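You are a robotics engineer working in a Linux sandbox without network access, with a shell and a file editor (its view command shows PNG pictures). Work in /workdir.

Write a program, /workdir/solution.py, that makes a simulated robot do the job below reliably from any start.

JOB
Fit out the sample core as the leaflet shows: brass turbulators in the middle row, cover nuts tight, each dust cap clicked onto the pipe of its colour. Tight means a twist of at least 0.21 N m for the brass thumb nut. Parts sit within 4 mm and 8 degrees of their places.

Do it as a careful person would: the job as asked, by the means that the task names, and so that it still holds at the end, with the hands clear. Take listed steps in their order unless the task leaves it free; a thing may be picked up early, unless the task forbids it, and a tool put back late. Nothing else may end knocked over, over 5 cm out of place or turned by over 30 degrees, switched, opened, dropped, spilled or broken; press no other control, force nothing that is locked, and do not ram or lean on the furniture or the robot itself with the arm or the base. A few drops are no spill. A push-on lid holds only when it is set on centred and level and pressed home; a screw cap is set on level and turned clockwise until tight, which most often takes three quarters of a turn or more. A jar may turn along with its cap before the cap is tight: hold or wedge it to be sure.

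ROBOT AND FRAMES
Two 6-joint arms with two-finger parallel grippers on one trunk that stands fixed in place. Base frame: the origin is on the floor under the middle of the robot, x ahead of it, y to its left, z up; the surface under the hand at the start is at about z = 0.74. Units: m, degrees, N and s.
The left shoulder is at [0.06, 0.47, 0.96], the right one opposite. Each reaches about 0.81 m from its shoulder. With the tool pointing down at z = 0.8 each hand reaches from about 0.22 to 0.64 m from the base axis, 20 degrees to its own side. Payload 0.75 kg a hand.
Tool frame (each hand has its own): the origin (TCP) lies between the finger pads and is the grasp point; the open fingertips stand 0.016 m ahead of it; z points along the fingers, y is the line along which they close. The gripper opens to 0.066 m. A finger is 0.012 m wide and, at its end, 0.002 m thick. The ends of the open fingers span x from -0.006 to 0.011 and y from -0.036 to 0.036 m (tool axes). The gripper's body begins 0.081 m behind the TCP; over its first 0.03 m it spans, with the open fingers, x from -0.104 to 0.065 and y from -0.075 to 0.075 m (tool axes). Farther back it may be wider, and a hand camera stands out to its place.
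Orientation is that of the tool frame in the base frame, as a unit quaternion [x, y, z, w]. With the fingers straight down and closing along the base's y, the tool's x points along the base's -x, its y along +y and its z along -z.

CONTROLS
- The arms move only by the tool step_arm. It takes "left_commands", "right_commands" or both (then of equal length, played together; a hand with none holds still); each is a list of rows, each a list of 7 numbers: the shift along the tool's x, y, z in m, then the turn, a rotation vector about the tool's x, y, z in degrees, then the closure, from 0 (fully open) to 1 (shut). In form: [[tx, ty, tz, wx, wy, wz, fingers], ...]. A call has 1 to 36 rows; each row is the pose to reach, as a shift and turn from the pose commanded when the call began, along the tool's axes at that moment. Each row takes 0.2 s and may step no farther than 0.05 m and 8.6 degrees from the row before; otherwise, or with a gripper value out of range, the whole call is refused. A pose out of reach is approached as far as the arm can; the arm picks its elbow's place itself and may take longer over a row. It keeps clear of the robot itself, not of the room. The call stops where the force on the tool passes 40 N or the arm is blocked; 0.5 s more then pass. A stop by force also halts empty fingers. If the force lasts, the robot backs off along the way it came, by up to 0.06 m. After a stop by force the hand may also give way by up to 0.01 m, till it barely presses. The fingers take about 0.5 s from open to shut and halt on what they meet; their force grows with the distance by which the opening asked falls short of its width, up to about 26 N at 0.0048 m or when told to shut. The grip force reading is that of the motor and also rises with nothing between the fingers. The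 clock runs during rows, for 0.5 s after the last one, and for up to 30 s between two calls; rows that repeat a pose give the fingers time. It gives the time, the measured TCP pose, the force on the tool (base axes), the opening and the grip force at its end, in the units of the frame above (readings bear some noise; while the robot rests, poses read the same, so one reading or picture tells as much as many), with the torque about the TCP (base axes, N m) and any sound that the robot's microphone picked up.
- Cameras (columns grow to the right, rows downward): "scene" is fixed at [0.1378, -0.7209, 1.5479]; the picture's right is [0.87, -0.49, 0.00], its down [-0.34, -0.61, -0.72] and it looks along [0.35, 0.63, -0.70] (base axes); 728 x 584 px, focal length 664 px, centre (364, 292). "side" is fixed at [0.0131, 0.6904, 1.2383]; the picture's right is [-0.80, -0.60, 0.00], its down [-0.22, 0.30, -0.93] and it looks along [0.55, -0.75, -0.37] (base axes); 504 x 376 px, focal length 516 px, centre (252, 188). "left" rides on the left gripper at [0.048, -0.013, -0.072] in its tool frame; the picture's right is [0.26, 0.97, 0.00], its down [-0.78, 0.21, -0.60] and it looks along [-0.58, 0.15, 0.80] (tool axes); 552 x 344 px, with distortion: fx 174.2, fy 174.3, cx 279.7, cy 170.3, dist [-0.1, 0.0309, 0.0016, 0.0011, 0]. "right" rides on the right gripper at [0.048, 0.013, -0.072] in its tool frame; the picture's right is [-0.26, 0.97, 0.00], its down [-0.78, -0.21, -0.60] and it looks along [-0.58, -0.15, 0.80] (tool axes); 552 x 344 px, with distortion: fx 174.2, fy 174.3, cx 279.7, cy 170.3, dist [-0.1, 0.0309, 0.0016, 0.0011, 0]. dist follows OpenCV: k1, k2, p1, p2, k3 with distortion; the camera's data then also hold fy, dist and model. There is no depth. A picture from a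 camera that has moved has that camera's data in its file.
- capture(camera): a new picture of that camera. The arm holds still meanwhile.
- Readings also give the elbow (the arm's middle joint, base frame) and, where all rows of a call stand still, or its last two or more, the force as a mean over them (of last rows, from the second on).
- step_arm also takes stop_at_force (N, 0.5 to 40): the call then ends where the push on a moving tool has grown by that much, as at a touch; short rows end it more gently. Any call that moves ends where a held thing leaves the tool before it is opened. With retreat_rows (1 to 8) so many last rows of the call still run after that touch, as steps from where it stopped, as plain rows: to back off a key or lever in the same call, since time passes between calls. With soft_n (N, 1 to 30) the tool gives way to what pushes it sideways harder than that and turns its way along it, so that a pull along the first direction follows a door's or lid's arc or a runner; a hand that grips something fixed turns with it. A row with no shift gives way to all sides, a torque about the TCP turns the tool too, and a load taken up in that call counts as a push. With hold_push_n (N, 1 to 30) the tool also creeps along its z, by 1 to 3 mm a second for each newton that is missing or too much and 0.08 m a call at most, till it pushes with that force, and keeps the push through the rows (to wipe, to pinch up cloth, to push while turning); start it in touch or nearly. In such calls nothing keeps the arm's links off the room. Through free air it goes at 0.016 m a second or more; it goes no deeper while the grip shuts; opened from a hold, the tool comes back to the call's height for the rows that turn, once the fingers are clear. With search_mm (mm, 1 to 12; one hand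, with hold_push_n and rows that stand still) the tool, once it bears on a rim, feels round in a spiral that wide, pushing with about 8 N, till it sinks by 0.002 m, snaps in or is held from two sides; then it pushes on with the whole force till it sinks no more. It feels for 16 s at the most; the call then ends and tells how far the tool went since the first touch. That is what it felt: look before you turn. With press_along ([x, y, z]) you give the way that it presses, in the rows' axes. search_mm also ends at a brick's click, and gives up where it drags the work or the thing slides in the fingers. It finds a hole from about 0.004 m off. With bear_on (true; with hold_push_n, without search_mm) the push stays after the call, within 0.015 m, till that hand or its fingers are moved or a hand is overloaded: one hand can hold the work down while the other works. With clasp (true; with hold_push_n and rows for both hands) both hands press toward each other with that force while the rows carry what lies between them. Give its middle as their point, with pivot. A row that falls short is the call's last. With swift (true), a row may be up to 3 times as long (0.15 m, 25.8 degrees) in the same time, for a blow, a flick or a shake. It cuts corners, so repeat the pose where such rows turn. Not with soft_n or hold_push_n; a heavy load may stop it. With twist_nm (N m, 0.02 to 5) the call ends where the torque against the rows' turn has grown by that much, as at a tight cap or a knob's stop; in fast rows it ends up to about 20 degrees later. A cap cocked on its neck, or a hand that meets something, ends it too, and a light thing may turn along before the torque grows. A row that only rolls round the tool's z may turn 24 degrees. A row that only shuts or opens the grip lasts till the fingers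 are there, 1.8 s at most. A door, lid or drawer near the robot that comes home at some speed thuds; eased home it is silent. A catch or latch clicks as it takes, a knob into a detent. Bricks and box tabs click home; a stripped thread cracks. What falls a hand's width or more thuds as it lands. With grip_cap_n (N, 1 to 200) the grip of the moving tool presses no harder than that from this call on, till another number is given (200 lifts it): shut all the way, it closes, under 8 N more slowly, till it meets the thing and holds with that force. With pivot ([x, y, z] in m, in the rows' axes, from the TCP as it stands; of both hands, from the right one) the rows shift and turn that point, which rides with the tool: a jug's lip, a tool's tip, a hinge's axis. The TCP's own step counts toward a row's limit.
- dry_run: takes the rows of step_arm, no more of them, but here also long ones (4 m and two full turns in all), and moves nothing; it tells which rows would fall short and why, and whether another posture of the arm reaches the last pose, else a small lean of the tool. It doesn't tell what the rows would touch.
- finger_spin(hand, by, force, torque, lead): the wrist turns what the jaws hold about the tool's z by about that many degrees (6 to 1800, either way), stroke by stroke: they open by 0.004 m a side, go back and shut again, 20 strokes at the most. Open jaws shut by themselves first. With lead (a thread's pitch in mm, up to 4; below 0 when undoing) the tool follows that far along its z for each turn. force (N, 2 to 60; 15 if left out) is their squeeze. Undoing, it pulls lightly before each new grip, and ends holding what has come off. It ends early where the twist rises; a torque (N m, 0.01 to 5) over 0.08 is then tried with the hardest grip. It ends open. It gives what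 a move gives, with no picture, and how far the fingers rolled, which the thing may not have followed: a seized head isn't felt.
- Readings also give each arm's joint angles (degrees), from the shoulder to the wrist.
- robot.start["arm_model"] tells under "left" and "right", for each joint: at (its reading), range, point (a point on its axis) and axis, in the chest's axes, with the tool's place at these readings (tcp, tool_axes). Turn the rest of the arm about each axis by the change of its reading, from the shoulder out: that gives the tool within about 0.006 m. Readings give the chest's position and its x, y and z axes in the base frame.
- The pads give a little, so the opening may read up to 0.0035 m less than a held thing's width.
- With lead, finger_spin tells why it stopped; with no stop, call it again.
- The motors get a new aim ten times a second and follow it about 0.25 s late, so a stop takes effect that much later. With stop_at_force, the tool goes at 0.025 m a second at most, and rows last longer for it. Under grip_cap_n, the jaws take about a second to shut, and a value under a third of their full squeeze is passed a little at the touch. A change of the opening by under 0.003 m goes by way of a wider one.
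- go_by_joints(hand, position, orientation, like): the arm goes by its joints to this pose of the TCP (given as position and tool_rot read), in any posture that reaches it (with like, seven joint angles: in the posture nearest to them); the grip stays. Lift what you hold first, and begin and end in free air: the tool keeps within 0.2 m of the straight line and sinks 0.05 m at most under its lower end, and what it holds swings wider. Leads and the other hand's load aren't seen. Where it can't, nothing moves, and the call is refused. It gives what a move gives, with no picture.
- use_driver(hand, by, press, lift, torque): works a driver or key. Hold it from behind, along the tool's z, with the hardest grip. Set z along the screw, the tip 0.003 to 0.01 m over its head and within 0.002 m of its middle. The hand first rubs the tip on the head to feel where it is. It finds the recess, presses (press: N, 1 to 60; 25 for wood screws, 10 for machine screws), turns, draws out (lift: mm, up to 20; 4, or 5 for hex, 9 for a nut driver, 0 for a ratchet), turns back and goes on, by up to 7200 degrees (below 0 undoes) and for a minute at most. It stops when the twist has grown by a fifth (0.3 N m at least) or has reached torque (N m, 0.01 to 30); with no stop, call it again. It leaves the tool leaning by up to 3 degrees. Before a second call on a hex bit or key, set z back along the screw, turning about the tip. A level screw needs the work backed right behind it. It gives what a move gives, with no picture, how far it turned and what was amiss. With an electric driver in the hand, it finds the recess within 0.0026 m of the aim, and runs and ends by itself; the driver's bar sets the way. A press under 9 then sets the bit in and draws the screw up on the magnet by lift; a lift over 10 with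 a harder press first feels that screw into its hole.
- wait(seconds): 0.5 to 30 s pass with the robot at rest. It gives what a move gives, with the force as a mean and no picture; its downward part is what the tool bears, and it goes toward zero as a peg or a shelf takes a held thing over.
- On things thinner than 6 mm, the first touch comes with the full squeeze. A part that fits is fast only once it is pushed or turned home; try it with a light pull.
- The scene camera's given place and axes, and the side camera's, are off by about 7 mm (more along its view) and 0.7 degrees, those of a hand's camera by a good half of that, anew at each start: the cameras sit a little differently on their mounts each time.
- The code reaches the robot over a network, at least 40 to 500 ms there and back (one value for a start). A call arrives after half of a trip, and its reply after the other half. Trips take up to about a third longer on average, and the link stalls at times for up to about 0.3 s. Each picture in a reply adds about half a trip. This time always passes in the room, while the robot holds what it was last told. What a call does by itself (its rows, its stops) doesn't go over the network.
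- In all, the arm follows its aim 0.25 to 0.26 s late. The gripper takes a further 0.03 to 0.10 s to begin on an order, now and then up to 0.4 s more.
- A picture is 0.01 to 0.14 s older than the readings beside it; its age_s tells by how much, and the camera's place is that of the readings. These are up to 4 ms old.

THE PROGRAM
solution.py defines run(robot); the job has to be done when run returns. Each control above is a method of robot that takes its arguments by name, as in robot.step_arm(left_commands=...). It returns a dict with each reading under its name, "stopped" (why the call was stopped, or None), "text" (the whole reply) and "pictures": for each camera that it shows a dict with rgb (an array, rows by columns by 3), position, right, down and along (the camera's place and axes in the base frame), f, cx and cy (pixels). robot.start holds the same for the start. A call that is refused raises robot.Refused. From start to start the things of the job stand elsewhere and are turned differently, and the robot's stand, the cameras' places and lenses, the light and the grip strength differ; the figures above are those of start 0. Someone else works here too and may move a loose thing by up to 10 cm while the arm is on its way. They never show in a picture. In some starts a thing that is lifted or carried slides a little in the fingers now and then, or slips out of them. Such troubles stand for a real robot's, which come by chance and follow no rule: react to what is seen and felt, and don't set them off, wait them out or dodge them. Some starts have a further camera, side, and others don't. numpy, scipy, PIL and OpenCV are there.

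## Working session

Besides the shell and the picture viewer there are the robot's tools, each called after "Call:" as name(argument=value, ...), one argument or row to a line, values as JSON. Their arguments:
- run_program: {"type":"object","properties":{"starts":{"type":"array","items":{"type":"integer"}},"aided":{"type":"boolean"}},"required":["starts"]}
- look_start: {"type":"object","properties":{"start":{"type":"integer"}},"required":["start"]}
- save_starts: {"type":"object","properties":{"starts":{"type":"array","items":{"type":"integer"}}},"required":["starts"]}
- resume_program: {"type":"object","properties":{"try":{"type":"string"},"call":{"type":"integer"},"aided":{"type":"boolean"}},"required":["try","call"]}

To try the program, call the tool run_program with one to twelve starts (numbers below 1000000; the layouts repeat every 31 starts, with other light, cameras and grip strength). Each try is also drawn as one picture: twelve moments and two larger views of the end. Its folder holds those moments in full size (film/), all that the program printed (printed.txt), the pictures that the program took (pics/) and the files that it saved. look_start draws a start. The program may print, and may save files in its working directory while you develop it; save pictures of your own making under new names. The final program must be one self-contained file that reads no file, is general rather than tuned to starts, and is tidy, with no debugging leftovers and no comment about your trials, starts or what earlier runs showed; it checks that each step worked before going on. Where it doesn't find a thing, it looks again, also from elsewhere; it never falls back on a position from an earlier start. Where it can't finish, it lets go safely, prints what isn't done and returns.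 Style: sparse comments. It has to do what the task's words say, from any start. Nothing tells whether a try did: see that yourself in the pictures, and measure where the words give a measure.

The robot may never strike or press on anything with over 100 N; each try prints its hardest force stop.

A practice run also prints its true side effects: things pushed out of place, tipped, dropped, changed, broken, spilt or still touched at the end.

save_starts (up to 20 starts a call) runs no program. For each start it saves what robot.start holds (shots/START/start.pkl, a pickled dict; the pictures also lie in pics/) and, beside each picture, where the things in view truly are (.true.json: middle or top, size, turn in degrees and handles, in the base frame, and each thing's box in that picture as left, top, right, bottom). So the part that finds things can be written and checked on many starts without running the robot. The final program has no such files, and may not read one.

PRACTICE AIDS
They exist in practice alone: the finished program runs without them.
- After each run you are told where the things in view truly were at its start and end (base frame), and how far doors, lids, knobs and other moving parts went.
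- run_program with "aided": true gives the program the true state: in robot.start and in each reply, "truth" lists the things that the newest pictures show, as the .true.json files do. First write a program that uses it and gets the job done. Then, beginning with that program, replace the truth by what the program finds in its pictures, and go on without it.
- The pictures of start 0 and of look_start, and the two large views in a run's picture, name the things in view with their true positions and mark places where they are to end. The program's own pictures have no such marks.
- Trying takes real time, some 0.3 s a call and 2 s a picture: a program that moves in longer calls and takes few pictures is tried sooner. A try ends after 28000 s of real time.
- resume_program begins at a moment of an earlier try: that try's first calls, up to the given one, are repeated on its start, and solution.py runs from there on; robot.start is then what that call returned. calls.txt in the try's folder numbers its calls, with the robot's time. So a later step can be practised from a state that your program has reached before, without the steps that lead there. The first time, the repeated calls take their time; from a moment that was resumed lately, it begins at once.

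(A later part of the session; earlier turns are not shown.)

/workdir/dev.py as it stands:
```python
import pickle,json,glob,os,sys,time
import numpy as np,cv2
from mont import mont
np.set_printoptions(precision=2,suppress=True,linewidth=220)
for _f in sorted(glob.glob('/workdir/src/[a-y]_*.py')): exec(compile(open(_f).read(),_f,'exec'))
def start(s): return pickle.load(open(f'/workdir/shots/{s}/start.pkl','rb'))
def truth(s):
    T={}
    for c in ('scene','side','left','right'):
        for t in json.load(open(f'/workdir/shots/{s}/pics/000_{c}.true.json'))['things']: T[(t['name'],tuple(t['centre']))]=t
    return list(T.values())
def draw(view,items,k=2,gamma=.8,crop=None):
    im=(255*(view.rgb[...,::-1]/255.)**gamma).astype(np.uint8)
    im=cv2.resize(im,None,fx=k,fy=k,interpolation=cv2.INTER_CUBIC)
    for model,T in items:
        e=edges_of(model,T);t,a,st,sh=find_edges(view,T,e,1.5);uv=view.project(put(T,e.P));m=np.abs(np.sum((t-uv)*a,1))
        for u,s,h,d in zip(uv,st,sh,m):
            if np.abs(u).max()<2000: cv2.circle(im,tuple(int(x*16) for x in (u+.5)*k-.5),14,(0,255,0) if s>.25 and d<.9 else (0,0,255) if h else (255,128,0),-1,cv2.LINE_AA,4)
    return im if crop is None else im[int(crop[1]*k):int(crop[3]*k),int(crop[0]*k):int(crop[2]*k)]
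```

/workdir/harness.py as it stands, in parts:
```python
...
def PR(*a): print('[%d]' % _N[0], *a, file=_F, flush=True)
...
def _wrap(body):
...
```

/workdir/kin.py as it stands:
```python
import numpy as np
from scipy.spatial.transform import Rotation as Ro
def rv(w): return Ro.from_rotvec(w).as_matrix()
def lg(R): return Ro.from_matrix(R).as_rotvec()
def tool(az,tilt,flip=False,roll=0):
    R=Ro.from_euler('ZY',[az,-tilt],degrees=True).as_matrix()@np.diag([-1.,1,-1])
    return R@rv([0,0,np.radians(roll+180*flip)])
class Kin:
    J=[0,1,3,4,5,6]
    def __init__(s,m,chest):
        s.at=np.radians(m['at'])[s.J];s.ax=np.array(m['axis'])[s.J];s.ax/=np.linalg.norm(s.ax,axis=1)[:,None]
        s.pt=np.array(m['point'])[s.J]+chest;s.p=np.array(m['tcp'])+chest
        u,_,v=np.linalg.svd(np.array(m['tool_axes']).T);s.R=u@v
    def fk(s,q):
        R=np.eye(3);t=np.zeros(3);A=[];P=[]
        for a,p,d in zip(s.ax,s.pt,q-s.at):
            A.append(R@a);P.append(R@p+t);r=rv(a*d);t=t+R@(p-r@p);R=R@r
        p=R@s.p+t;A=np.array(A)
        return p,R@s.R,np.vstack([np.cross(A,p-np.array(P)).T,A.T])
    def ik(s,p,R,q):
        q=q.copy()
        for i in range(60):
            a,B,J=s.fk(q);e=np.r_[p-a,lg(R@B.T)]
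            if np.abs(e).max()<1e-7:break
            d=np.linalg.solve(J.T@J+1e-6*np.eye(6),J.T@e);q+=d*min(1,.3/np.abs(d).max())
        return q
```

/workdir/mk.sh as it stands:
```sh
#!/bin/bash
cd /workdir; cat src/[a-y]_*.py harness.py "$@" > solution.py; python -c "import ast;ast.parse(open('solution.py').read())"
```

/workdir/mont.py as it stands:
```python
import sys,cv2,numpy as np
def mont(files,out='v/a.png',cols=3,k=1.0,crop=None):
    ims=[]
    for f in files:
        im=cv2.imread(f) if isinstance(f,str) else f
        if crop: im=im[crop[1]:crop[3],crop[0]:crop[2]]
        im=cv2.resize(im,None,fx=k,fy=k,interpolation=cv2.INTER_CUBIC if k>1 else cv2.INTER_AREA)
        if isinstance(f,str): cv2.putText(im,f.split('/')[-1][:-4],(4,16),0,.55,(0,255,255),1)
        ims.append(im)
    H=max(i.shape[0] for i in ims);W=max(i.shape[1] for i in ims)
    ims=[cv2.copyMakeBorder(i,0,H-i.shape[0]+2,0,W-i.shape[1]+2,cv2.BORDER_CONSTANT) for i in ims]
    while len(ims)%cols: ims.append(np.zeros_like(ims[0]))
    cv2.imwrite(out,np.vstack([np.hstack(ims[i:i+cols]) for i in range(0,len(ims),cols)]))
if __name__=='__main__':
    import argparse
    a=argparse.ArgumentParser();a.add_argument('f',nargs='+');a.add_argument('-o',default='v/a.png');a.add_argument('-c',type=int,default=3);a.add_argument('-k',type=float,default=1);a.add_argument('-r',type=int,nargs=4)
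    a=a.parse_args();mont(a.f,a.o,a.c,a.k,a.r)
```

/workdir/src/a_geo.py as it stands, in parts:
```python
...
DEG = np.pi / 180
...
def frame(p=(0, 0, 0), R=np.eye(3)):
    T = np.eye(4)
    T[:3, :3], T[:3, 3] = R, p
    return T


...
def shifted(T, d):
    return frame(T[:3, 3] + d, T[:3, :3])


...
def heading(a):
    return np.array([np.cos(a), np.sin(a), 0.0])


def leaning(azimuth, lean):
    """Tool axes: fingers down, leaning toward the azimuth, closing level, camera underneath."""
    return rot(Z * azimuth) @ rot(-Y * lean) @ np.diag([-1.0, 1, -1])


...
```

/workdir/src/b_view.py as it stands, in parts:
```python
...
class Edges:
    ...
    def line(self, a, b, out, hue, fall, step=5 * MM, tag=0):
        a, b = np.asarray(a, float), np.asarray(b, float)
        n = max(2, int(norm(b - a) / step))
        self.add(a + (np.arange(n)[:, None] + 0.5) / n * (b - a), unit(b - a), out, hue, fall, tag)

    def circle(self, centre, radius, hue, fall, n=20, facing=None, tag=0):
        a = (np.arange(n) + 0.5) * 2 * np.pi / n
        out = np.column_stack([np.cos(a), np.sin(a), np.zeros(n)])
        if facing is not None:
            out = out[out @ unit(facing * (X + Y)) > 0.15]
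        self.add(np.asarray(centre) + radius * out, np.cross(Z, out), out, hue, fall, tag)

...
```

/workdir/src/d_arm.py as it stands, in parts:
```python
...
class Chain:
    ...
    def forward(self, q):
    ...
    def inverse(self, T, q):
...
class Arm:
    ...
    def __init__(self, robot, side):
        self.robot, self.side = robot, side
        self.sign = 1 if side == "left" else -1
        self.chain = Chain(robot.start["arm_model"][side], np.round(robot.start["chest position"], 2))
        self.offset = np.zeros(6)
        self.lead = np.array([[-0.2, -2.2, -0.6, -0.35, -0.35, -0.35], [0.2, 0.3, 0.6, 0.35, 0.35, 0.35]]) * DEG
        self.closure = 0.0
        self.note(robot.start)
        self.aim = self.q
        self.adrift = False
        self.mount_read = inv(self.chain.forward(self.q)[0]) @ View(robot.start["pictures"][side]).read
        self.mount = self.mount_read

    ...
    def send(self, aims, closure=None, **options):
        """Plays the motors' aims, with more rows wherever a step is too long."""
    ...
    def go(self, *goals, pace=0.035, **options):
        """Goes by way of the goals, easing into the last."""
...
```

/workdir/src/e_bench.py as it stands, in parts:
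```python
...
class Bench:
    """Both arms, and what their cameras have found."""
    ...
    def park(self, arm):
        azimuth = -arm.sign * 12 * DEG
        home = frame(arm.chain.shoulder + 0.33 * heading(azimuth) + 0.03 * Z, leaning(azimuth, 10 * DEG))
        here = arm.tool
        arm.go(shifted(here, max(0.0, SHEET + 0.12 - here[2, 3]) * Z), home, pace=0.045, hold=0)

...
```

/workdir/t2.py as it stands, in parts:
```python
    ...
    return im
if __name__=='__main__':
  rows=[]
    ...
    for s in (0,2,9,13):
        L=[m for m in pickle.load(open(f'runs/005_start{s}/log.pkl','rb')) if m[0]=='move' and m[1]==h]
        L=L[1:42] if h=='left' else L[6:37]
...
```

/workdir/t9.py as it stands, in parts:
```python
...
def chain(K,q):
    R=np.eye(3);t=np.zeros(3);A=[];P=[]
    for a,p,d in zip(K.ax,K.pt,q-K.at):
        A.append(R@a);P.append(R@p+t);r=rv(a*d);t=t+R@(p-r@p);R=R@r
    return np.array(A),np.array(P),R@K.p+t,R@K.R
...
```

Call:
run_program(
  starts=[4,9,21],
  aided=true,
)

```text
start 4: the program ran to its end; ended at 253 s after 155 calls; force stops 0; side effects: none; picture: runs/006_start4/film.png
truly, at the start (base frame, m): steel turbulator middle [0.46, 0.24, 0.786], turned -81.0 degrees; steel turbulator middle [0.485, 0.163, 0.786], turned -72.0 degrees; steel turbulator middle [0.504, 0.254, 0.786], turned -63.0 degrees; steel turbulator middle [0.516, 0.215, 0.786], turned -81.0 degrees; steel turbulator middle [0.56, 0.229, 0.786], turned -72.0 degrees; steel turbulator middle [0.572, 0.191, 0.786], turned -63.0 degrees; steel turbulator middle [0.592, 0.282, 0.786], turned -81.0 degrees; steel turbulator middle [0.604, 0.243, 0.786], turned -72.0 degrees; brass turbulator middle [0.472, 0.202, 0.786], turned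 -63.0 degrees; brass turbulator middle [0.528, 0.177, 0.786], turned -81.0 degrees; brass turbulator middle [0.548, 0.268, 0.786], turned -72.0 degrees; header gasket middle [0.58, -0.245, 0.757], turned -90.0 degrees; header cover middle [0.73, -0.251, 0.765], turned 88.0 degrees; brass thumb nut middle [0.517, 0.02, 0.747], turned -64.0 degrees; brass thumb nut middle [0.346, -0.127, 0.747], turned -67.0 degrees; red dust cap middle [0.516, -0.051, 0.748], turned -87.0 degrees
truly, at the end (base frame, m): steel turbulator middle [0.46, 0.24, 0.786], turned -81.0 degrees; steel turbulator middle [0.485, 0.163, 0.786], turned -72.0 degrees; steel turbulator middle [0.504, 0.254, 0.786], turned -63.0 degrees; steel turbulator middle [0.516, 0.215, 0.786], turned -81.0 degrees; steel turbulator middle [0.56, 0.229, 0.786], turned -72.0 degrees; steel turbulator middle [0.572, 0.191, 0.786], turned -63.0 degrees; steel turbulator middle [0.592, 0.282, 0.786], turned -81.0 degrees; steel turbulator middle [0.604, 0.243, 0.786], turned -72.0 degrees; brass turbulator middle [0.472, 0.202, 0.786], turned -63.0 degrees; brass turbulator middle [0.528, 0.177, 0.786], turned -81.0 degrees; brass turbulator middle [0.548, 0.268, 0.786], turned -72.0 degrees; header gasket middle [0.58, -0.245, 0.757], turned -90.0 degrees; header cover middle [0.73, -0.251, 0.765], turned 88.0 degrees; brass thumb nut middle [0.517, 0.02, 0.747], turned -64.0 degrees; brass thumb nut middle [0.346, -0.127, 0.747], turned -67.0 degrees; red dust cap middle [0.516, -0.051, 0.748], turned -87.0 degrees

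start 9: the program ran to its end; ended at 206 s after 133 calls; force stops 0; side effects: none; picture: runs/006_start9/film.png
truly, at the start (base frame, m): steel turbulator middle [0.394, 0.232, 0.786], turned -107.0 degrees; steel turbulator middle [0.383, 0.153, 0.786], turned -98.0 degrees; steel turbulator middle [0.44, 0.225, 0.786], turned -89.0 degrees; steel turbulator middle [0.434, 0.186, 0.786], turned -107.0 degrees; steel turbulator middle [0.48, 0.179, 0.786], turned -98.0 degrees; steel turbulator middle [0.474, 0.14, 0.786], turned -89.0 degrees; steel turbulator middle [0.531, 0.212, 0.786], turned -107.0 degrees; steel turbulator middle [0.525, 0.173, 0.786], turned -98.0 degrees; brass turbulator middle [0.388, 0.193, 0.786], turned -89.0 degrees; brass turbulator middle [0.428, 0.146, 0.786], turned -107.0 degrees; brass turbulator middle [0.485, 0.219, 0.786], turned -98.0 degrees; header gasket middle [0.429, -0.325, 0.757], turned -70.0 degrees; header cover middle [0.644, -0.363, 0.765], turned -79.0 degrees; brass thumb nut middle [0.373, -0.041, 0.747], turned -114.0 degrees; brass thumb nut middle [0.418, -0.105, 0.747], turned -69.0 degrees; red dust cap middle [0.474, 0.07, 0.748], turned -65.0 degrees
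truly, at the end (base frame, m): steel turbulator middle [0.394, 0.232, 0.786], turned -107.0 degrees; steel turbulator middle [0.383, 0.153, 0.786], turned -98.0 degrees; steel turbulator middle [0.44, 0.225, 0.786], turned -89.0 degrees; steel turbulator middle [0.434, 0.186, 0.786], turned -107.0 degrees; steel turbulator middle [0.48, 0.179, 0.786], turned -98.0 degrees; steel turbulator middle [0.474, 0.14, 0.786], turned -89.0 degrees; steel turbulator middle [0.531, 0.212, 0.786], turned -107.0 degrees; steel turbulator middle [0.525, 0.173, 0.786], turned -98.0 degrees; brass turbulator middle [0.388, 0.193, 0.786], turned -89.0 degrees; brass turbulator middle [0.428, 0.146, 0.786], turned -107.0 degrees; brass turbulator middle [0.485, 0.219, 0.786], turned -98.0 degrees; header gasket middle [0.429, -0.325, 0.757], turned -70.0 degrees; header cover middle [0.644, -0.363, 0.765], turned -79.0 degrees; brass thumb nut middle [0.373, -0.041, 0.747], turned -114.0 degrees; brass thumb nut middle [0.418, -0.105, 0.747], turned -69.0 degrees; red dust cap middle [0.474, 0.07, 0.748], turned -65.0 degrees
                                                                                      ~~~~~~~~^^^^^^^^^^^^^^^^^^^^^
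  File "solution.py", line 645, in regard
    arm.go(goal, pace=0.045, hold=3)
    ~~~~~~^^^^^^^^^^^^^^^^^^^^^^^^^^
  File "solution.py", line 549, in go
    return self.follow(poses, **options)
           ~~~~~~~~~~~^^^^^^^^^^^^^^^^^^
  File "solution.py", line 530, in follow
    for q in self.joints(poses):
             ~~~~~~~~~~~^^^^^^^
  File "solution.py", line 505, in joints
    raise Trouble("a joint would pass its limit")
<run_path>.Trouble: a joint would pass its limit

start 21: the program ran to its end; ended at 267 s after 155 calls; force stops 0; side effects: none; picture: runs/006_start21/film.png
truly, at the start (base frame, m): steel turbulator middle [0.404, 0.216, 0.786], turned -66.0 degrees; steel turbulator middle [0.448, 0.15, 0.786], turned -57.0 degrees; steel turbulator middle [0.443, 0.242, 0.786], turned -48.0 degrees; steel turbulator middle [0.465, 0.208, 0.786], turned -66.0 degrees; steel turbulator middle [0.503, 0.233, 0.786], turned -57.0 degrees; steel turbulator middle [0.525, 0.2, 0.786], turned -48.0 degrees; steel turbulator middle [0.52, 0.292, 0.786], turned -66.0 degrees; steel turbulator middle [0.541, 0.259, 0.786], turned -57.0 degrees; brass turbulator middle [0.426, 0.183, 0.786], turned -48.0 degrees; brass turbulator middle [0.486, 0.175, 0.786], turned -66.0 degrees; brass turbulator middle [0.481, 0.267, 0.786], turned -57.0 degrees; header gasket middle [0.528, -0.34, 0.757], turned -79.0 degrees; header cover middle [0.723, -0.29, 0.765], turned -67.0 degrees; brass thumb nut middle [0.485, -0.054, 0.747], turned -79.0 degrees; brass thumb nut middle [0.48, -0.108, 0.747], turned 1.0 degrees; red dust cap middle [0.481, 0.003, 0.748], turned -116.0 degrees
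truly, at the end (base frame, m): steel turbulator middle [0.404, 0.216, 0.786], turned -66.0 degrees; steel turbulator middle [0.448, 0.15, 0.786], turned -57.0 degrees; steel turbulator middle [0.443, 0.242, 0.786], turned -48.0 degrees; steel turbulator middle [0.465, 0.208, 0.786], turned -66.0 degrees; steel turbulator middle [0.503, 0.233, 0.786], turned -57.0 degrees; steel turbulator middle [0.525, 0.2, 0.786], turned -48.0 degrees; steel turbulator middle [0.52, 0.292, 0.786], turned -66.0 degrees; steel turbulator middle [0.541, 0.259, 0.786], turned -57.0 degrees; brass turbulator middle [0.426, 0.183, 0.786], turned -48.0 degrees; brass turbulator middle [0.486, 0.175, 0.786], turned -66.0 degrees; brass turbulator middle [0.481, 0.267, 0.786], turned -57.0 degrees; header gasket middle [0.528, -0.34, 0.757], turned -79.0 degrees; header cover middle [0.723, -0.29, 0.765], turned -67.0 degrees; brass thumb nut middle [0.485, -0.054, 0.747], turned -79.0 degrees; brass thumb nut middle [0.48, -0.108, 0.747], turned 1.0 degrees; red dust cap middle [0.481, 0.003, 0.748], turned -116.0 degrees
```

```bash
cd /workdir; for s in 4 9 21; do grep -E "core|gbj|>>" runs/006_start$s/log.txt | cut -c1-330 | head -12; done; grep -vE " mv |steel" runs/006_start4/log.txt | cut -c1-170 | sed -n 2,48p; grep " mv " runs/006_start9/log.txt | tail -3
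```

```text
[19] core [636.23  23.44 812.27] -0.5532621785911682 [ 0.    0.18 -0.46  1.53 -0.71 -1.75]
[64] gbj [ 0.   -2.32 -0.08  0.19 -0.13 -0.25] 111.6
[66]    >> dry_run None ['left hand would fall short: row 2 (row 2: joint 2 at its end (1 is at the shoulder); short by 0.216 m and 0.0 degrees; no clear posture reaches the last pose from here)']
[99] core [634.9   23.7  812.87] -0.4302872084564435 [ 0.02  0.28 -0.6   1.56 -0.54 -2.03] [ 0.08  0.32 -0.29 -1.79  1.23  2.75]
[19] core [545.03 -63.45 811.75] 0.615991601600742 [ 0.    0.14 -0.22 -1.64 -1.08 -1.26]
[64] gbj [ 0.16 -2.1  -0.26 -0.03 -0.32  0.37] 105.5
[66]    >> dry_run None ['left hand would fall short: row 2 (row 2: joint 2 at its end (1 is at the shoulder); short by 0.19 m and 0.0 degrees; no clear posture reaches the last pose from here)']
[99] core [530.62 -74.21 812.89] -0.9539935236432608 [ 1.38  0.19 -0.35 -1.59 -0.88 -1.7 ] [-1.73 -0.08 -0.11  3.14  2.83  0.45]
[19] core [578.99 -23.67 813.54] -0.3414342880080244 [ 0.    0.14 -0.44  1.1   1.16 -1.12]
[64] gbj [-0.02 -2.38 -0.23  0.19 -0.05  0.01] 117.1
[66]    >> dry_run None ['left hand would fall short: row 2 (row 2: joint 2 at its end (1 is at the shoulder); short by 0.187 m and 0.0 degrees; no clear posture reaches the last pose from here)']
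[99] core [581.47 -19.49 813.38] 0.13497328750166823 [-0.4   0.25 -0.51  1.13  1.26 -1.43] [ 0.63  0.   -0.01 -1.38  0.49  0.72]
[20] far 2 [-0.87  0.08 -2.53]
[21] it 0 [-2.57 -1.14 -2.8 ] [ 0.12  0.32 -0.02]
[22] it 1 [-0.35  1.37 -2.68] [ 0.09  0.25 -0.36]
[23] it 2 [-1.1   0.54 -0.41] [-0.06  0.29  0.19]
[24] wait [-1.21  0.23 -0.91]
[25] down [-0.64 -0.67 -2.01]
[26] down [1.23 0.94 4.32]
[27] down [ 0.19 -1.05  4.  ]
[28] down [-0.12 -0.66  0.63]
[29] down [ 1.28  0.34 -0.68]
[30] up [0.32 0.38 0.24] [[-0.01 -2.91 -0.03  0.   -0.93  0.16]
 [ 0.19  0.06  1.08 -0.43  0.17 -0.06]]
[31] far 4 [-1.07 -3.73 -6.15]
[32] it 0 [-1.53 -2.52 -6.05] [ 0.07  0.18 -0.5 ]
[33] it 1 [0.66 1.37 4.06] [-0.26 -0.33 -0.18]
[34] it 2 [-3.36 -0.23 -8.06] [0.1  0.63 0.31]
[35] wait [-3.56 -0.43 -8.26]
[36] down [2.25 3.35 0.68]
[37] down [0.92 1.   1.26]
[38] down [ 0.15  0.76 -1.41]
[39] down [ 1.   -1.35  0.88]
[40] down [ 0.21 -0.21  0.65]
[41] up [ 0.58 -2.12  7.6 ] [[-0.09 -2.82 -0.43 -0.16 -0.72 -0.03]
 [ 0.27  0.32  0.85  0.04  0.6  -0.05]]
[42] far 2 [ 0.36 -0.27  6.33]
[43] it 0 [-0.54  1.17  5.63] [ 0.   -0.07 -0.19]
[44] it 1 [ 0.1   0.57 -8.01] [-0.03  0.69 -0.27]
[45] it 2 [ 2.27 -1.73  3.37] [-0.04 -1.19  0.05]
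[46] wait [ 2.46 -2.43  4.49]
[47] down [ 0.61 -1.12  1.57]
[48] down [-0.13  0.9  -2.79]
[49] down [ 0.71 -0.27 -0.38]
[50] down [0.75 0.12 0.23]
[51] down [ 0.64 -0.65 -0.98]
[52] up [ 0.62  0.43 -0.24] [[-0.1  -2.6   0.03 -0.02 -0.58 -0.36]
 [ 0.06  0.06  0.58  0.18  0.21 -0.01]]
[53] far 4 [-0.11 -1.55 -5.16]
[54] it 0 [ 1.42 -1.88  2.15] [-0.02 -0.26 -0.05]
[55] it 1 [ 0.24 -1.07  2.65] [-0.03 -0.26 -0.06]
[56] it 2 [-0.3   0.65  0.16] [-0.01 -0.25  0.03]
[57] wait [-0.4   0.96 -0.04]
[58] down [ 0.71 -1.18  1.15]
[59] down [ 0.66 -0.94 -1.04]
[60] down [0.45 1.09 1.84]
[61] down [-0.91  1.06  1.06]
[62] down [ 1.31 -0.46 -0.52]
[63] up [0.68 1.62 1.25] [[-0.03 -2.37  0.02 -0.06 -0.71  0.22]
[129]   mv r 9 [ 406.39 -362.47  853.24] lag [-0.21  0.56  0.03 -1.21 -0.4   0.89] F [0.4 0.4 1.7] M [-0.18, -0.08, -0.07] op 66.2 0.0 t 200.4 
[131]   mv r 14 [ 385.5  -289.26  851.49] lag [   0.03    1.04   -0.57 -179.95   65.94  179.89] F [-2.3 -3.2  0.8] M [0.14, 0.02, 0.19] op 66.2 0.1 t 204.4 
[133]   mv r 5 [ 384.1  -288.08  933.83] lag [-0.18 -0.52 -0.9   0.1  -0.47 -0.32] F [ 0.4 -0.1 -4.8] M [0.11, -0.08, 0.13] op 66.2 0.0 t 206.1 
```

```bash
cd /workdir; awk -F'[][]' '$2>=30 && $2<=47' runs/006_start4/log.txt | grep " mv " | cut -c1-150; cat runs/006_start4/calls.txt | sed -n 33,38p | cut -c1-400
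```

```text
[30]   mv l 6 [668.46  79.75 952.03] lag [-0.03  0.04  0.02  0.07  0.12 -0.09] F [-10.7   7.7  -1.3] M [-0.04, -0.13, -0.01] op 66.1 0.0 t 47.8 
[31]   mv l 7 [605.48  46.48 958.42] lag [ 0.47 -2.01 -0.69 -0.36  0.21  0.32] F [ 3.3 -1.1 -2.8] M [-0.14, -0.11, -0.04] op 66.1 0.0 t 49.9 
[32]   mv l 5 [605.94  45.27 958.32] lag [ 0.68  0.27  0.27 -0.48 -0.55  0.71] F [-9.3  8.1 -2.3] M [-0.12, -0.15, -0.01] op 66.1 0.0 t 51.5 
[33]   mv l 5 [603.75  41.37 948.2 ] lag [ 0.57 -0.29  1.43 -0.26 -1.09  0.61] F [-10.2   8.2  -1.4] M [-0.1, -0.2, 0.03] op 66.1 0.1 t 53.4 
[34]   mv l 5 [607.77  42.98 960.32] lag [ 0.18 -3.22  4.01 -0.21 -2.37  0.41] F [ 7.2 -6.7  0.3] M [0.11, 0.19, -0.02] op 66.1 0.1 t 55.0 
[36]   mv l 7 [602.17  39.4  947.59] lag [ 0.19 -2.95  1.67  0.06 -1.26 -0.03] F [12.3 -9.1  0.7] M [0.12, 0.17, -0.01] op 66.1 0.1 t 59.7 
[37]   mv l 6 [603.5   41.75 939.01] lag [ 0.01 -2.8   1.14 -0.37 -0.83  0.19] F [ 12.4 -10.2   0.6] M [0.13, 0.12, 0.03] op 66.1 0.2 t 61.6 
[38]   mv l 6 [604.27  41.99 929.68] lag [-0.12 -0.27  1.74  0.04 -1.25 -0.06] F [ 1.5 -1.1  2.3] M [0.11, 0.16, 0.0] op 66.1 0.0 t 63.4 
[39]   mv l 8 [603.41  44.09 907.38] lag [-0.09  0.05  0.99  0.12 -1.1  -0.25] F [ 2.  -1.8  2.3] M [0.13, 0.11, 0.01] op 66.1 0.1 t 65.7 
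[40]   mv l 8 [604.2   42.96 887.61] lag [-0.08  0.3   0.41  0.03 -0.31  0.  ] F [ 1.9 -1.1  2.4] M [0.14, 0.16, 0.01] op 66.1 0.0 t 67.9 
[41]   mv l 8 [603.83  44.86 944.67] lag [-0.    0.34 -1.41 -0.15  0.8  -0.07] F [-8.9  7.2 -1.7] M [-0.08, -0.08, -0.01] op 66.1 0.1 t 70.4 
[42]   mv l 4 [636.23  61.71 945.93] lag [ 0.01 -0.46  1.5  -0.39 -1.44  0.2 ] F [-6.7  4.2  0.8] M [0.12, 0.15, 0.04] op 66.1 0.1 t 71.9 
[43]   mv l 3 [637.14  60.26 946.64] lag [ 0.2  -3.36  1.22 -0.1  -0.63  0.06] F [ 9.1 -6.7 -0.4] M [0.02, 0.12, -0.02] op 66.1 0.1 t 73.1 
[44]   mv l 3 [636.49  60.87 960.28] lag [-0.05 -2.62 -0.36 -0.32  0.61  0.29] F [ 5.  -4.2 -2. ] M [-0.1, -0.13, -0.02] op 66.1 0.1 t 74.3 
[45]   mv l 3 [634.32  63.17 948.89] lag [-0.02 -0.22  1.36 -0.37 -0.59  0.25] F [-1.5  1.5  1.6] M [0.04, -0.06, 0.04] op 66.1 0.1 t 75.8 
[47]   mv l 3 [635.98  62.56 946.7 ] lag [ 0.14 -2.54  0.58  0.22 -0.46 -0.09] F [13.6 -9.4  0.6] M [0.07, 0.18, -0.02] op 66.1 0.1 t 79.7 
33 53.4 s step_arm
34 55.0 s step_arm
35 57.7 s wait
36 59.7 s step_arm
37 61.6 s step_arm
38 63.4 s step_arm
```

```bash
cd /workdir; cat t2.py; cat > t11.py <<'E'
from dev import *
from kin import Kin
def scat(series,W=420,H=300):
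    ims=[]
    for title,x,y,c in series:
        im=np.full((H,W,3),255,np.uint8);x=np.array(x);y=np.array(y);lo=np.array([x.min(),y.min()]);hi=np.array([x.max(),y.max()]);f=lambda a,b:(int(10+(a-lo[0])/(hi[0]-lo[0]+1e-12)*(W-20)),int(H-10-(b-lo[1])/(hi[1]-lo[1]+1e-12)*(H-40)))
        cv2.line(im,f(0,lo[1]),f(0,hi[1]),(200,200,200));cv2.line(im,f(lo[0],0),f(hi[0],0),(200,200,200))
        for a,b,k in zip(x,y,c):cv2.circle(im,f(a,b),2,[(0,0,255),(255,0,0),(0,160,0),(0,0,0)][int(k)],-1)
        cv2.putText(im,'%s x %.2f..%.2f y %.2f..%.2f'%(title,lo[0],hi[0],lo[1],hi[1]),(4,14),0,.45,(0,0,0));ims.append(im)
    return ims
if __name__=='__main__':
  ims=[]
  for s,h in((2,'left'),(13,'right')):
    K=Kin(start(s)['arm_model'][h],np.array([0,0,.96]));M=[m for m in pickle.load(open(f'runs/005_start{s}/log.pkl','rb')) if m[0]=='move' and m[1]==h]
    M=M[:42] if h=='left' else M[:38]
    lag=np.array([m[4]-m[5] for m in M])/DEG;q=np.array([m[5] for m in M])/DEG;tau=np.array([-K.fk(m[5])[2].T@np.r_[m[6][h+'_force'],m[6][h+'_moment']] for m in M]);dq=np.diff(q,axis=0,prepend=q[:1])
    print(q[10])
    ims+=scat([('j%d lag,tau'%j,lag[2:,j],tau[2:,j],np.where(dq[2:,j]>.08,0,np.where(dq[2:,j]<-.08,1,2))) for j in range(6)])
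  mont(ims)
E
python t11.py
```

```text
import pickle,numpy as np,cv2
from kin import *
from cam import *
np.set_printoptions(precision=2,suppress=True,linewidth=200)
def plot(series,W=330,H=260,xr=(-3,3),yr=(-3,3)):
    im=np.full((H,W,3),255,np.uint8)
    f=lambda x,y:(int((x-xr[0])/(xr[1]-xr[0])*W),int(H-(y-yr[0])/(yr[1]-yr[0])*H))
    for v in range(-5,6):
        cv2.line(im,f(v,yr[0]),f(v,yr[1]),(200,200,200) if v else (0,0,0));cv2.line(im,f(xr[0],v),f(xr[1],v),(200,200,200) if v else (0,0,0))
    for (x,y),c in zip(series,[(255,0,0),(0,150,0),(0,0,255),(0,0,0)]):
        for a,b in zip(x,y): cv2.circle(im,f(a,b),2,c,-1)
    return im
if __name__=='__main__':
  rows=[]
  for h,seg in (('left',0),('right',0)):
    S=[[] for _ in range(6)]
    for s in (0,2,9,13):
        L=[m for m in pickle.load(open(f'runs/005_start{s}/log.pkl','rb')) if m[0]=='move' and m[1]==h]
        L=L[1:42] if h=='left' else L[6:37]
        qc=np.degrees([m[4] for m in L]);q=np.array([m[6][h+'_joint angles'] for m in L])[:,Kin.J]
        for j in range(6): S[j].append((qc[1:,j]-q[:-1,j],q[1:,j]-q[:-1,j]))
    rows.append(np.hstack([plot(S[j],xr=(-4,4),yr=(-2,2)) for j in range(6)]))
  cv2.imwrite('v/a.png',np.vstack(rows))
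[48.   44.22 57.66 -1.52 41.86 -0.92]
[38.56 36.06 72.33  2.57 49.83  0.03]
```

View /workdir/v/a.png

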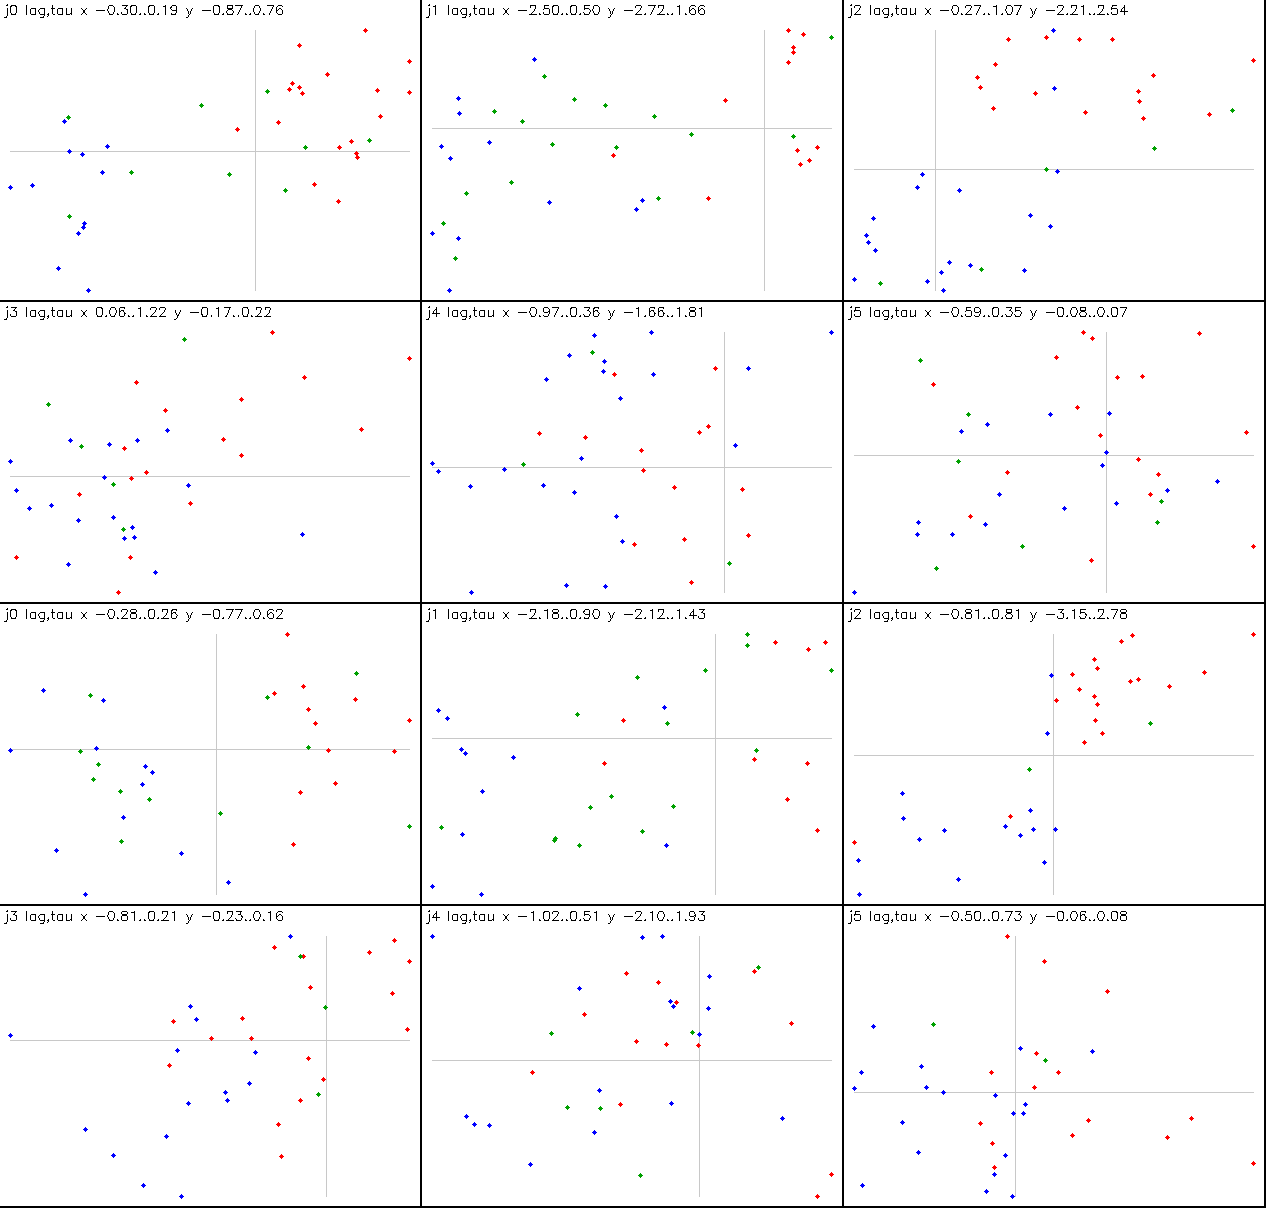

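```bash
cd /workdir; cat > x2.py <<'E'
def body(robot):
    B=Bench(robot);L,R=B.arms;D=[]
    which=int(round(robot.start['left_position'][0]*1e4))
    mode={3135:0,3787:1}.get(which,2);PR('mode',mode)
    B.park(R)
    def at(r):
        p=L.chain.shoulder+r*heading(-35*DEG);p[2]=.95
        L.go(frame(p,leaning(-35*DEG,40*DEG)),hold=4);PR(L.q/DEG)
    def step(tag,aims):
        L.send(aims);D.append((tag,L.aim.copy(),L.q.copy(),L.force,np.array(L.reply['left_moment'])))
    if mode<2:
        at((.62,.70)[mode])
        for j,st,n in((0,.06,12),(1,.25,16),(2,.15,14),(4,.12,12),(3,.12,12)):
            for sg in(1,-1):
                for i in range(n):step(j,[L.aim+sg*st*DEG*np.eye(6)[j]])
    else:
        at(.66)
        for ax,st,n in((Z,.002,22),(heading(-35*DEG),.0007,16),(heading(55*DEG),.0005,14)):
            for sg in(1,-1):
                for i in range(n):
                    T=shifted(L.chain.forward(L.aim)[0],sg*st*ax);step(9,[L.chain.inverse(T,L.aim)])
        for j in(1,2,0):
            for sg in(1,-1):
                step(10,[L.aim+sg*4*DEG*np.eye(6)[j]])
                for i in range(5):step(11,[L.aim])
    _pk.dump((L.chain.__dict__,D),open('steps.pkl','wb'))
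run=_wrap(body)
E
./mk.sh x2.py
```

```text
(no output)
```

Call:
run_program(
  starts=[0,9,2],
  aided=true,
)

```text
start 0: the program ran to its end; ended at 122 s after 134 calls; force stops 0; side effects: none; picture: runs/007_start0/film.png
truly, at the start (base frame, m): steel turbulator middle [0.429, 0.25, 0.786], turned -86.0 degrees; steel turbulator middle [0.447, 0.172, 0.786], turned -77.0 degrees; steel turbulator middle [0.473, 0.261, 0.786], turned -68.0 degrees; steel turbulator middle [0.483, 0.222, 0.786], turned -86.0 degrees; steel turbulator middle [0.527, 0.232, 0.786], turned -77.0 degrees; steel turbulator middle [0.537, 0.194, 0.786], turned -68.0 degrees; steel turbulator middle [0.563, 0.282, 0.786], turned -86.0 degrees; steel turbulator middle [0.572, 0.243, 0.786], turned -77.0 degrees; brass turbulator middle [0.438, 0.211, 0.786], turned -68.0 degrees; brass turbulator middle [0.492, 0.183, 0.786], turned -86.0 degrees; brass turbulator middle [0.518, 0.271, 0.786], turned -77.0 degrees; header gasket middle [0.502, -0.328, 0.757], turned -75.0 degrees; header cover middle [0.675, -0.349, 0.765], turned -96.0 degrees; brass thumb nut middle [0.377, -0.04, 0.747], turned -120.0 degrees; brass thumb nut middle [0.282, -0.318, 0.747], turned -72.0 degrees; red dust cap middle [0.322, -0.043, 0.748], turned -20.0 degrees
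truly, at the end (base frame, m): steel turbulator middle [0.429, 0.25, 0.786], turned -86.0 degrees; steel turbulator middle [0.447, 0.172, 0.786], turned -77.0 degrees; steel turbulator middle [0.473, 0.261, 0.786], turned -68.0 degrees; steel turbulator middle [0.483, 0.222, 0.786], turned -86.0 degrees; steel turbulator middle [0.527, 0.232, 0.786], turned -77.0 degrees; steel turbulator middle [0.537, 0.194, 0.786], turned -68.0 degrees; steel turbulator middle [0.563, 0.282, 0.786], turned -86.0 degrees; steel turbulator middle [0.572, 0.243, 0.786], turned -77.0 degrees; brass turbulator middle [0.438, 0.211, 0.786], turned -68.0 degrees; brass turbulator middle [0.492, 0.183, 0.786], turned -86.0 degrees; brass turbulator middle [0.518, 0.271, 0.786], turned -77.0 degrees; header gasket middle [0.502, -0.328, 0.757], turned -75.0 degrees; header cover middle [0.675, -0.349, 0.765], turned -96.0 degrees; brass thumb nut middle [0.377, -0.04, 0.747], turned -120.0 degrees; brass thumb nut middle [0.282, -0.318, 0.747], turned -72.0 degrees; red dust cap middle [0.322, -0.043, 0.748], turned -20.0 degrees

start 9: the program ran to its end; ended at 109 s after 134 calls; force stops 0; side effects: none; picture: runs/007_start9/film.png
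truly, at the start (base frame, m): steel turbulator middle [0.394, 0.232, 0.786], turned -107.0 degrees; steel turbulator middle [0.383, 0.153, 0.786], turned -98.0 degrees; steel turbulator middle [0.44, 0.225, 0.786], turned -89.0 degrees; steel turbulator middle [0.434, 0.186, 0.786], turned -107.0 degrees; steel turbulator middle [0.48, 0.179, 0.786], turned -98.0 degrees; steel turbulator middle [0.474, 0.14, 0.786], turned -89.0 degrees; steel turbulator middle [0.531, 0.212, 0.786], turned -107.0 degrees; steel turbulator middle [0.525, 0.173, 0.786], turned -98.0 degrees; brass turbulator middle [0.388, 0.193, 0.786], turned -89.0 degrees; brass turbulator middle [0.428, 0.146, 0.786], turned -107.0 degrees; brass turbulator middle [0.485, 0.219, 0.786], turned -98.0 degrees; header gasket middle [0.429, -0.325, 0.757], turned -70.0 degrees; header cover middle [0.644, -0.363, 0.765], turned -79.0 degrees; brass thumb nut middle [0.373, -0.041, 0.747], turned -114.0 degrees; brass thumb nut middle [0.418, -0.105, 0.747], turned -69.0 degrees; red dust cap middle [0.474, 0.07, 0.748], turned -65.0 degrees
truly, at the end (base frame, m): steel turbulator middle [0.394, 0.232, 0.786], turned -107.0 degrees; steel turbulator middle [0.383, 0.153, 0.786], turned -98.0 degrees; steel turbulator middle [0.44, 0.225, 0.786], turned -89.0 degrees; steel turbulator middle [0.434, 0.186, 0.786], turned -107.0 degrees; steel turbulator middle [0.48, 0.179, 0.786], turned -98.0 degrees; steel turbulator middle [0.474, 0.14, 0.786], turned -89.0 degrees; steel turbulator middle [0.531, 0.212, 0.786], turned -107.0 degrees; steel turbulator middle [0.525, 0.173, 0.786], turned -98.0 degrees; brass turbulator middle [0.388, 0.193, 0.786], turned -89.0 degrees; brass turbulator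 middle [0.428, 0.146, 0.786], turned -107.0 degrees; brass turbulator middle [0.485, 0.219, 0.786], turned -98.0 degrees; header gasket middle [0.429, -0.325, 0.757], turned -70.0 degrees; header cover middle [0.644, -0.363, 0.765], turned -79.0 degrees; brass thumb nut middle [0.373, -0.041, 0.747], turned -114.0 degrees; brass thumb nut middle [0.418, -0.105, 0.747], turned -69.0 degrees; red dust cap middle [0.474, 0.07, 0.748], turned -65.0 degrees

start 2: the program ran to its end; ended at 150 s after 142 calls; force stops 0; side effects: none; picture: runs/007_start2/film.png
truly, at the start (base frame, m): steel turbulator middle [0.369, 0.243, 0.786], turned -122.0 degrees; steel turbulator middle [0.338, 0.169, 0.786], turned -113.0 degrees; steel turbulator middle [0.411, 0.226, 0.786], turned -104.0 degrees; steel turbulator middle [0.396, 0.189, 0.786], turned -122.0 degrees; steel turbulator middle [0.438, 0.171, 0.786], turned -113.0 degrees; steel turbulator middle [0.423, 0.134, 0.786], turned -104.0 degrees; steel turbulator middle [0.496, 0.19, 0.786], turned -122.0 degrees; steel turbulator middle [0.481, 0.153, 0.786], turned -113.0 degrees; brass turbulator middle [0.353, 0.206, 0.786], turned -104.0 degrees; brass turbulator middle [0.38, 0.152, 0.786], turned -122.0 degrees; brass turbulator middle [0.454, 0.208, 0.786], turned -113.0 degrees; header gasket middle [0.44, -0.384, 0.757], turned -103.0 degrees; header cover middle [0.645, -0.34, 0.765], turned -80.0 degrees; brass thumb nut middle [0.37, -0.039, 0.747], turned -110.0 degrees; brass thumb nut middle [0.407, -0.144, 0.747], turned -46.0 degrees; red dust cap middle [0.396, 0.021, 0.748], turned -54.0 degrees
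truly, at the end (base frame, m): steel turbulator middle [0.369, 0.243, 0.786], turned -122.0 degrees; steel turbulator middle [0.338, 0.169, 0.786], turned -113.0 degrees; steel turbulator middle [0.411, 0.226, 0.786], turned -104.0 degrees; steel turbulator middle [0.396, 0.189, 0.786], turned -122.0 degrees; steel turbulator middle [0.438, 0.171, 0.786], turned -113.0 degrees; steel turbulator middle [0.423, 0.134, 0.786], turned -104.0 degrees; steel turbulator middle [0.496, 0.19, 0.786], turned -122.0 degrees; steel turbulator middle [0.481, 0.153, 0.786], turned -113.0 degrees; brass turbulator middle [0.353, 0.206, 0.786], turned -104.0 degrees; brass turbulator middle [0.38, 0.152, 0.786], turned -122.0 degrees; brass turbulator middle [0.454, 0.208, 0.786], turned -113.0 degrees; header gasket middle [0.44, -0.384, 0.757], turned -103.0 degrees; header cover middle [0.645, -0.34, 0.765], turned -80.0 degrees; brass thumb nut middle [0.37, -0.039, 0.747], turned -110.0 degrees; brass thumb nut middle [0.407, -0.144, 0.747], turned -46.0 degrees; red dust cap middle [0.396, 0.021, 0.748], turned -54.0 degrees
```

```bash
cd /workdir; cat > t12.py <<'E'
from dev import *
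ims=[]
for s in (0,9,2):
    ch,D=pickle.load(open(f'runs/007_start{s}/steps.pkl','rb'));A=np.array([d[1] for d in D])/DEG;Q=np.array([d[2] for d in D])/DEG
    W,H=len(D)*4+10,150;rows=[]
    for j in range(6):
        im=np.full((H,W,3),255,np.uint8);lo=min(A[:,j].min(),Q[:,j].min());hi=max(A[:,j].max(),Q[:,j].max());hi=max(hi,lo+1)
        for Yv,c in((A,(0,0,255)),(Q,(255,0,0))):
            for i,y in enumerate(Yv[:,j]):cv2.circle(im,(5+4*i,int(H-5-(y-lo)/(hi-lo)*(H-10))),1,c,-1)
        cv2.putText(im,'s%d j%d %.2f..%.2f'%(s,j,lo,hi),(W-190,14),0,.45,(0,0,0));rows.append(cv2.copyMakeBorder(im,0,1,0,0,0))
    ims.append(np.vstack(rows))
mont(ims)
E
python t12.py
```

```text
(no output)
```

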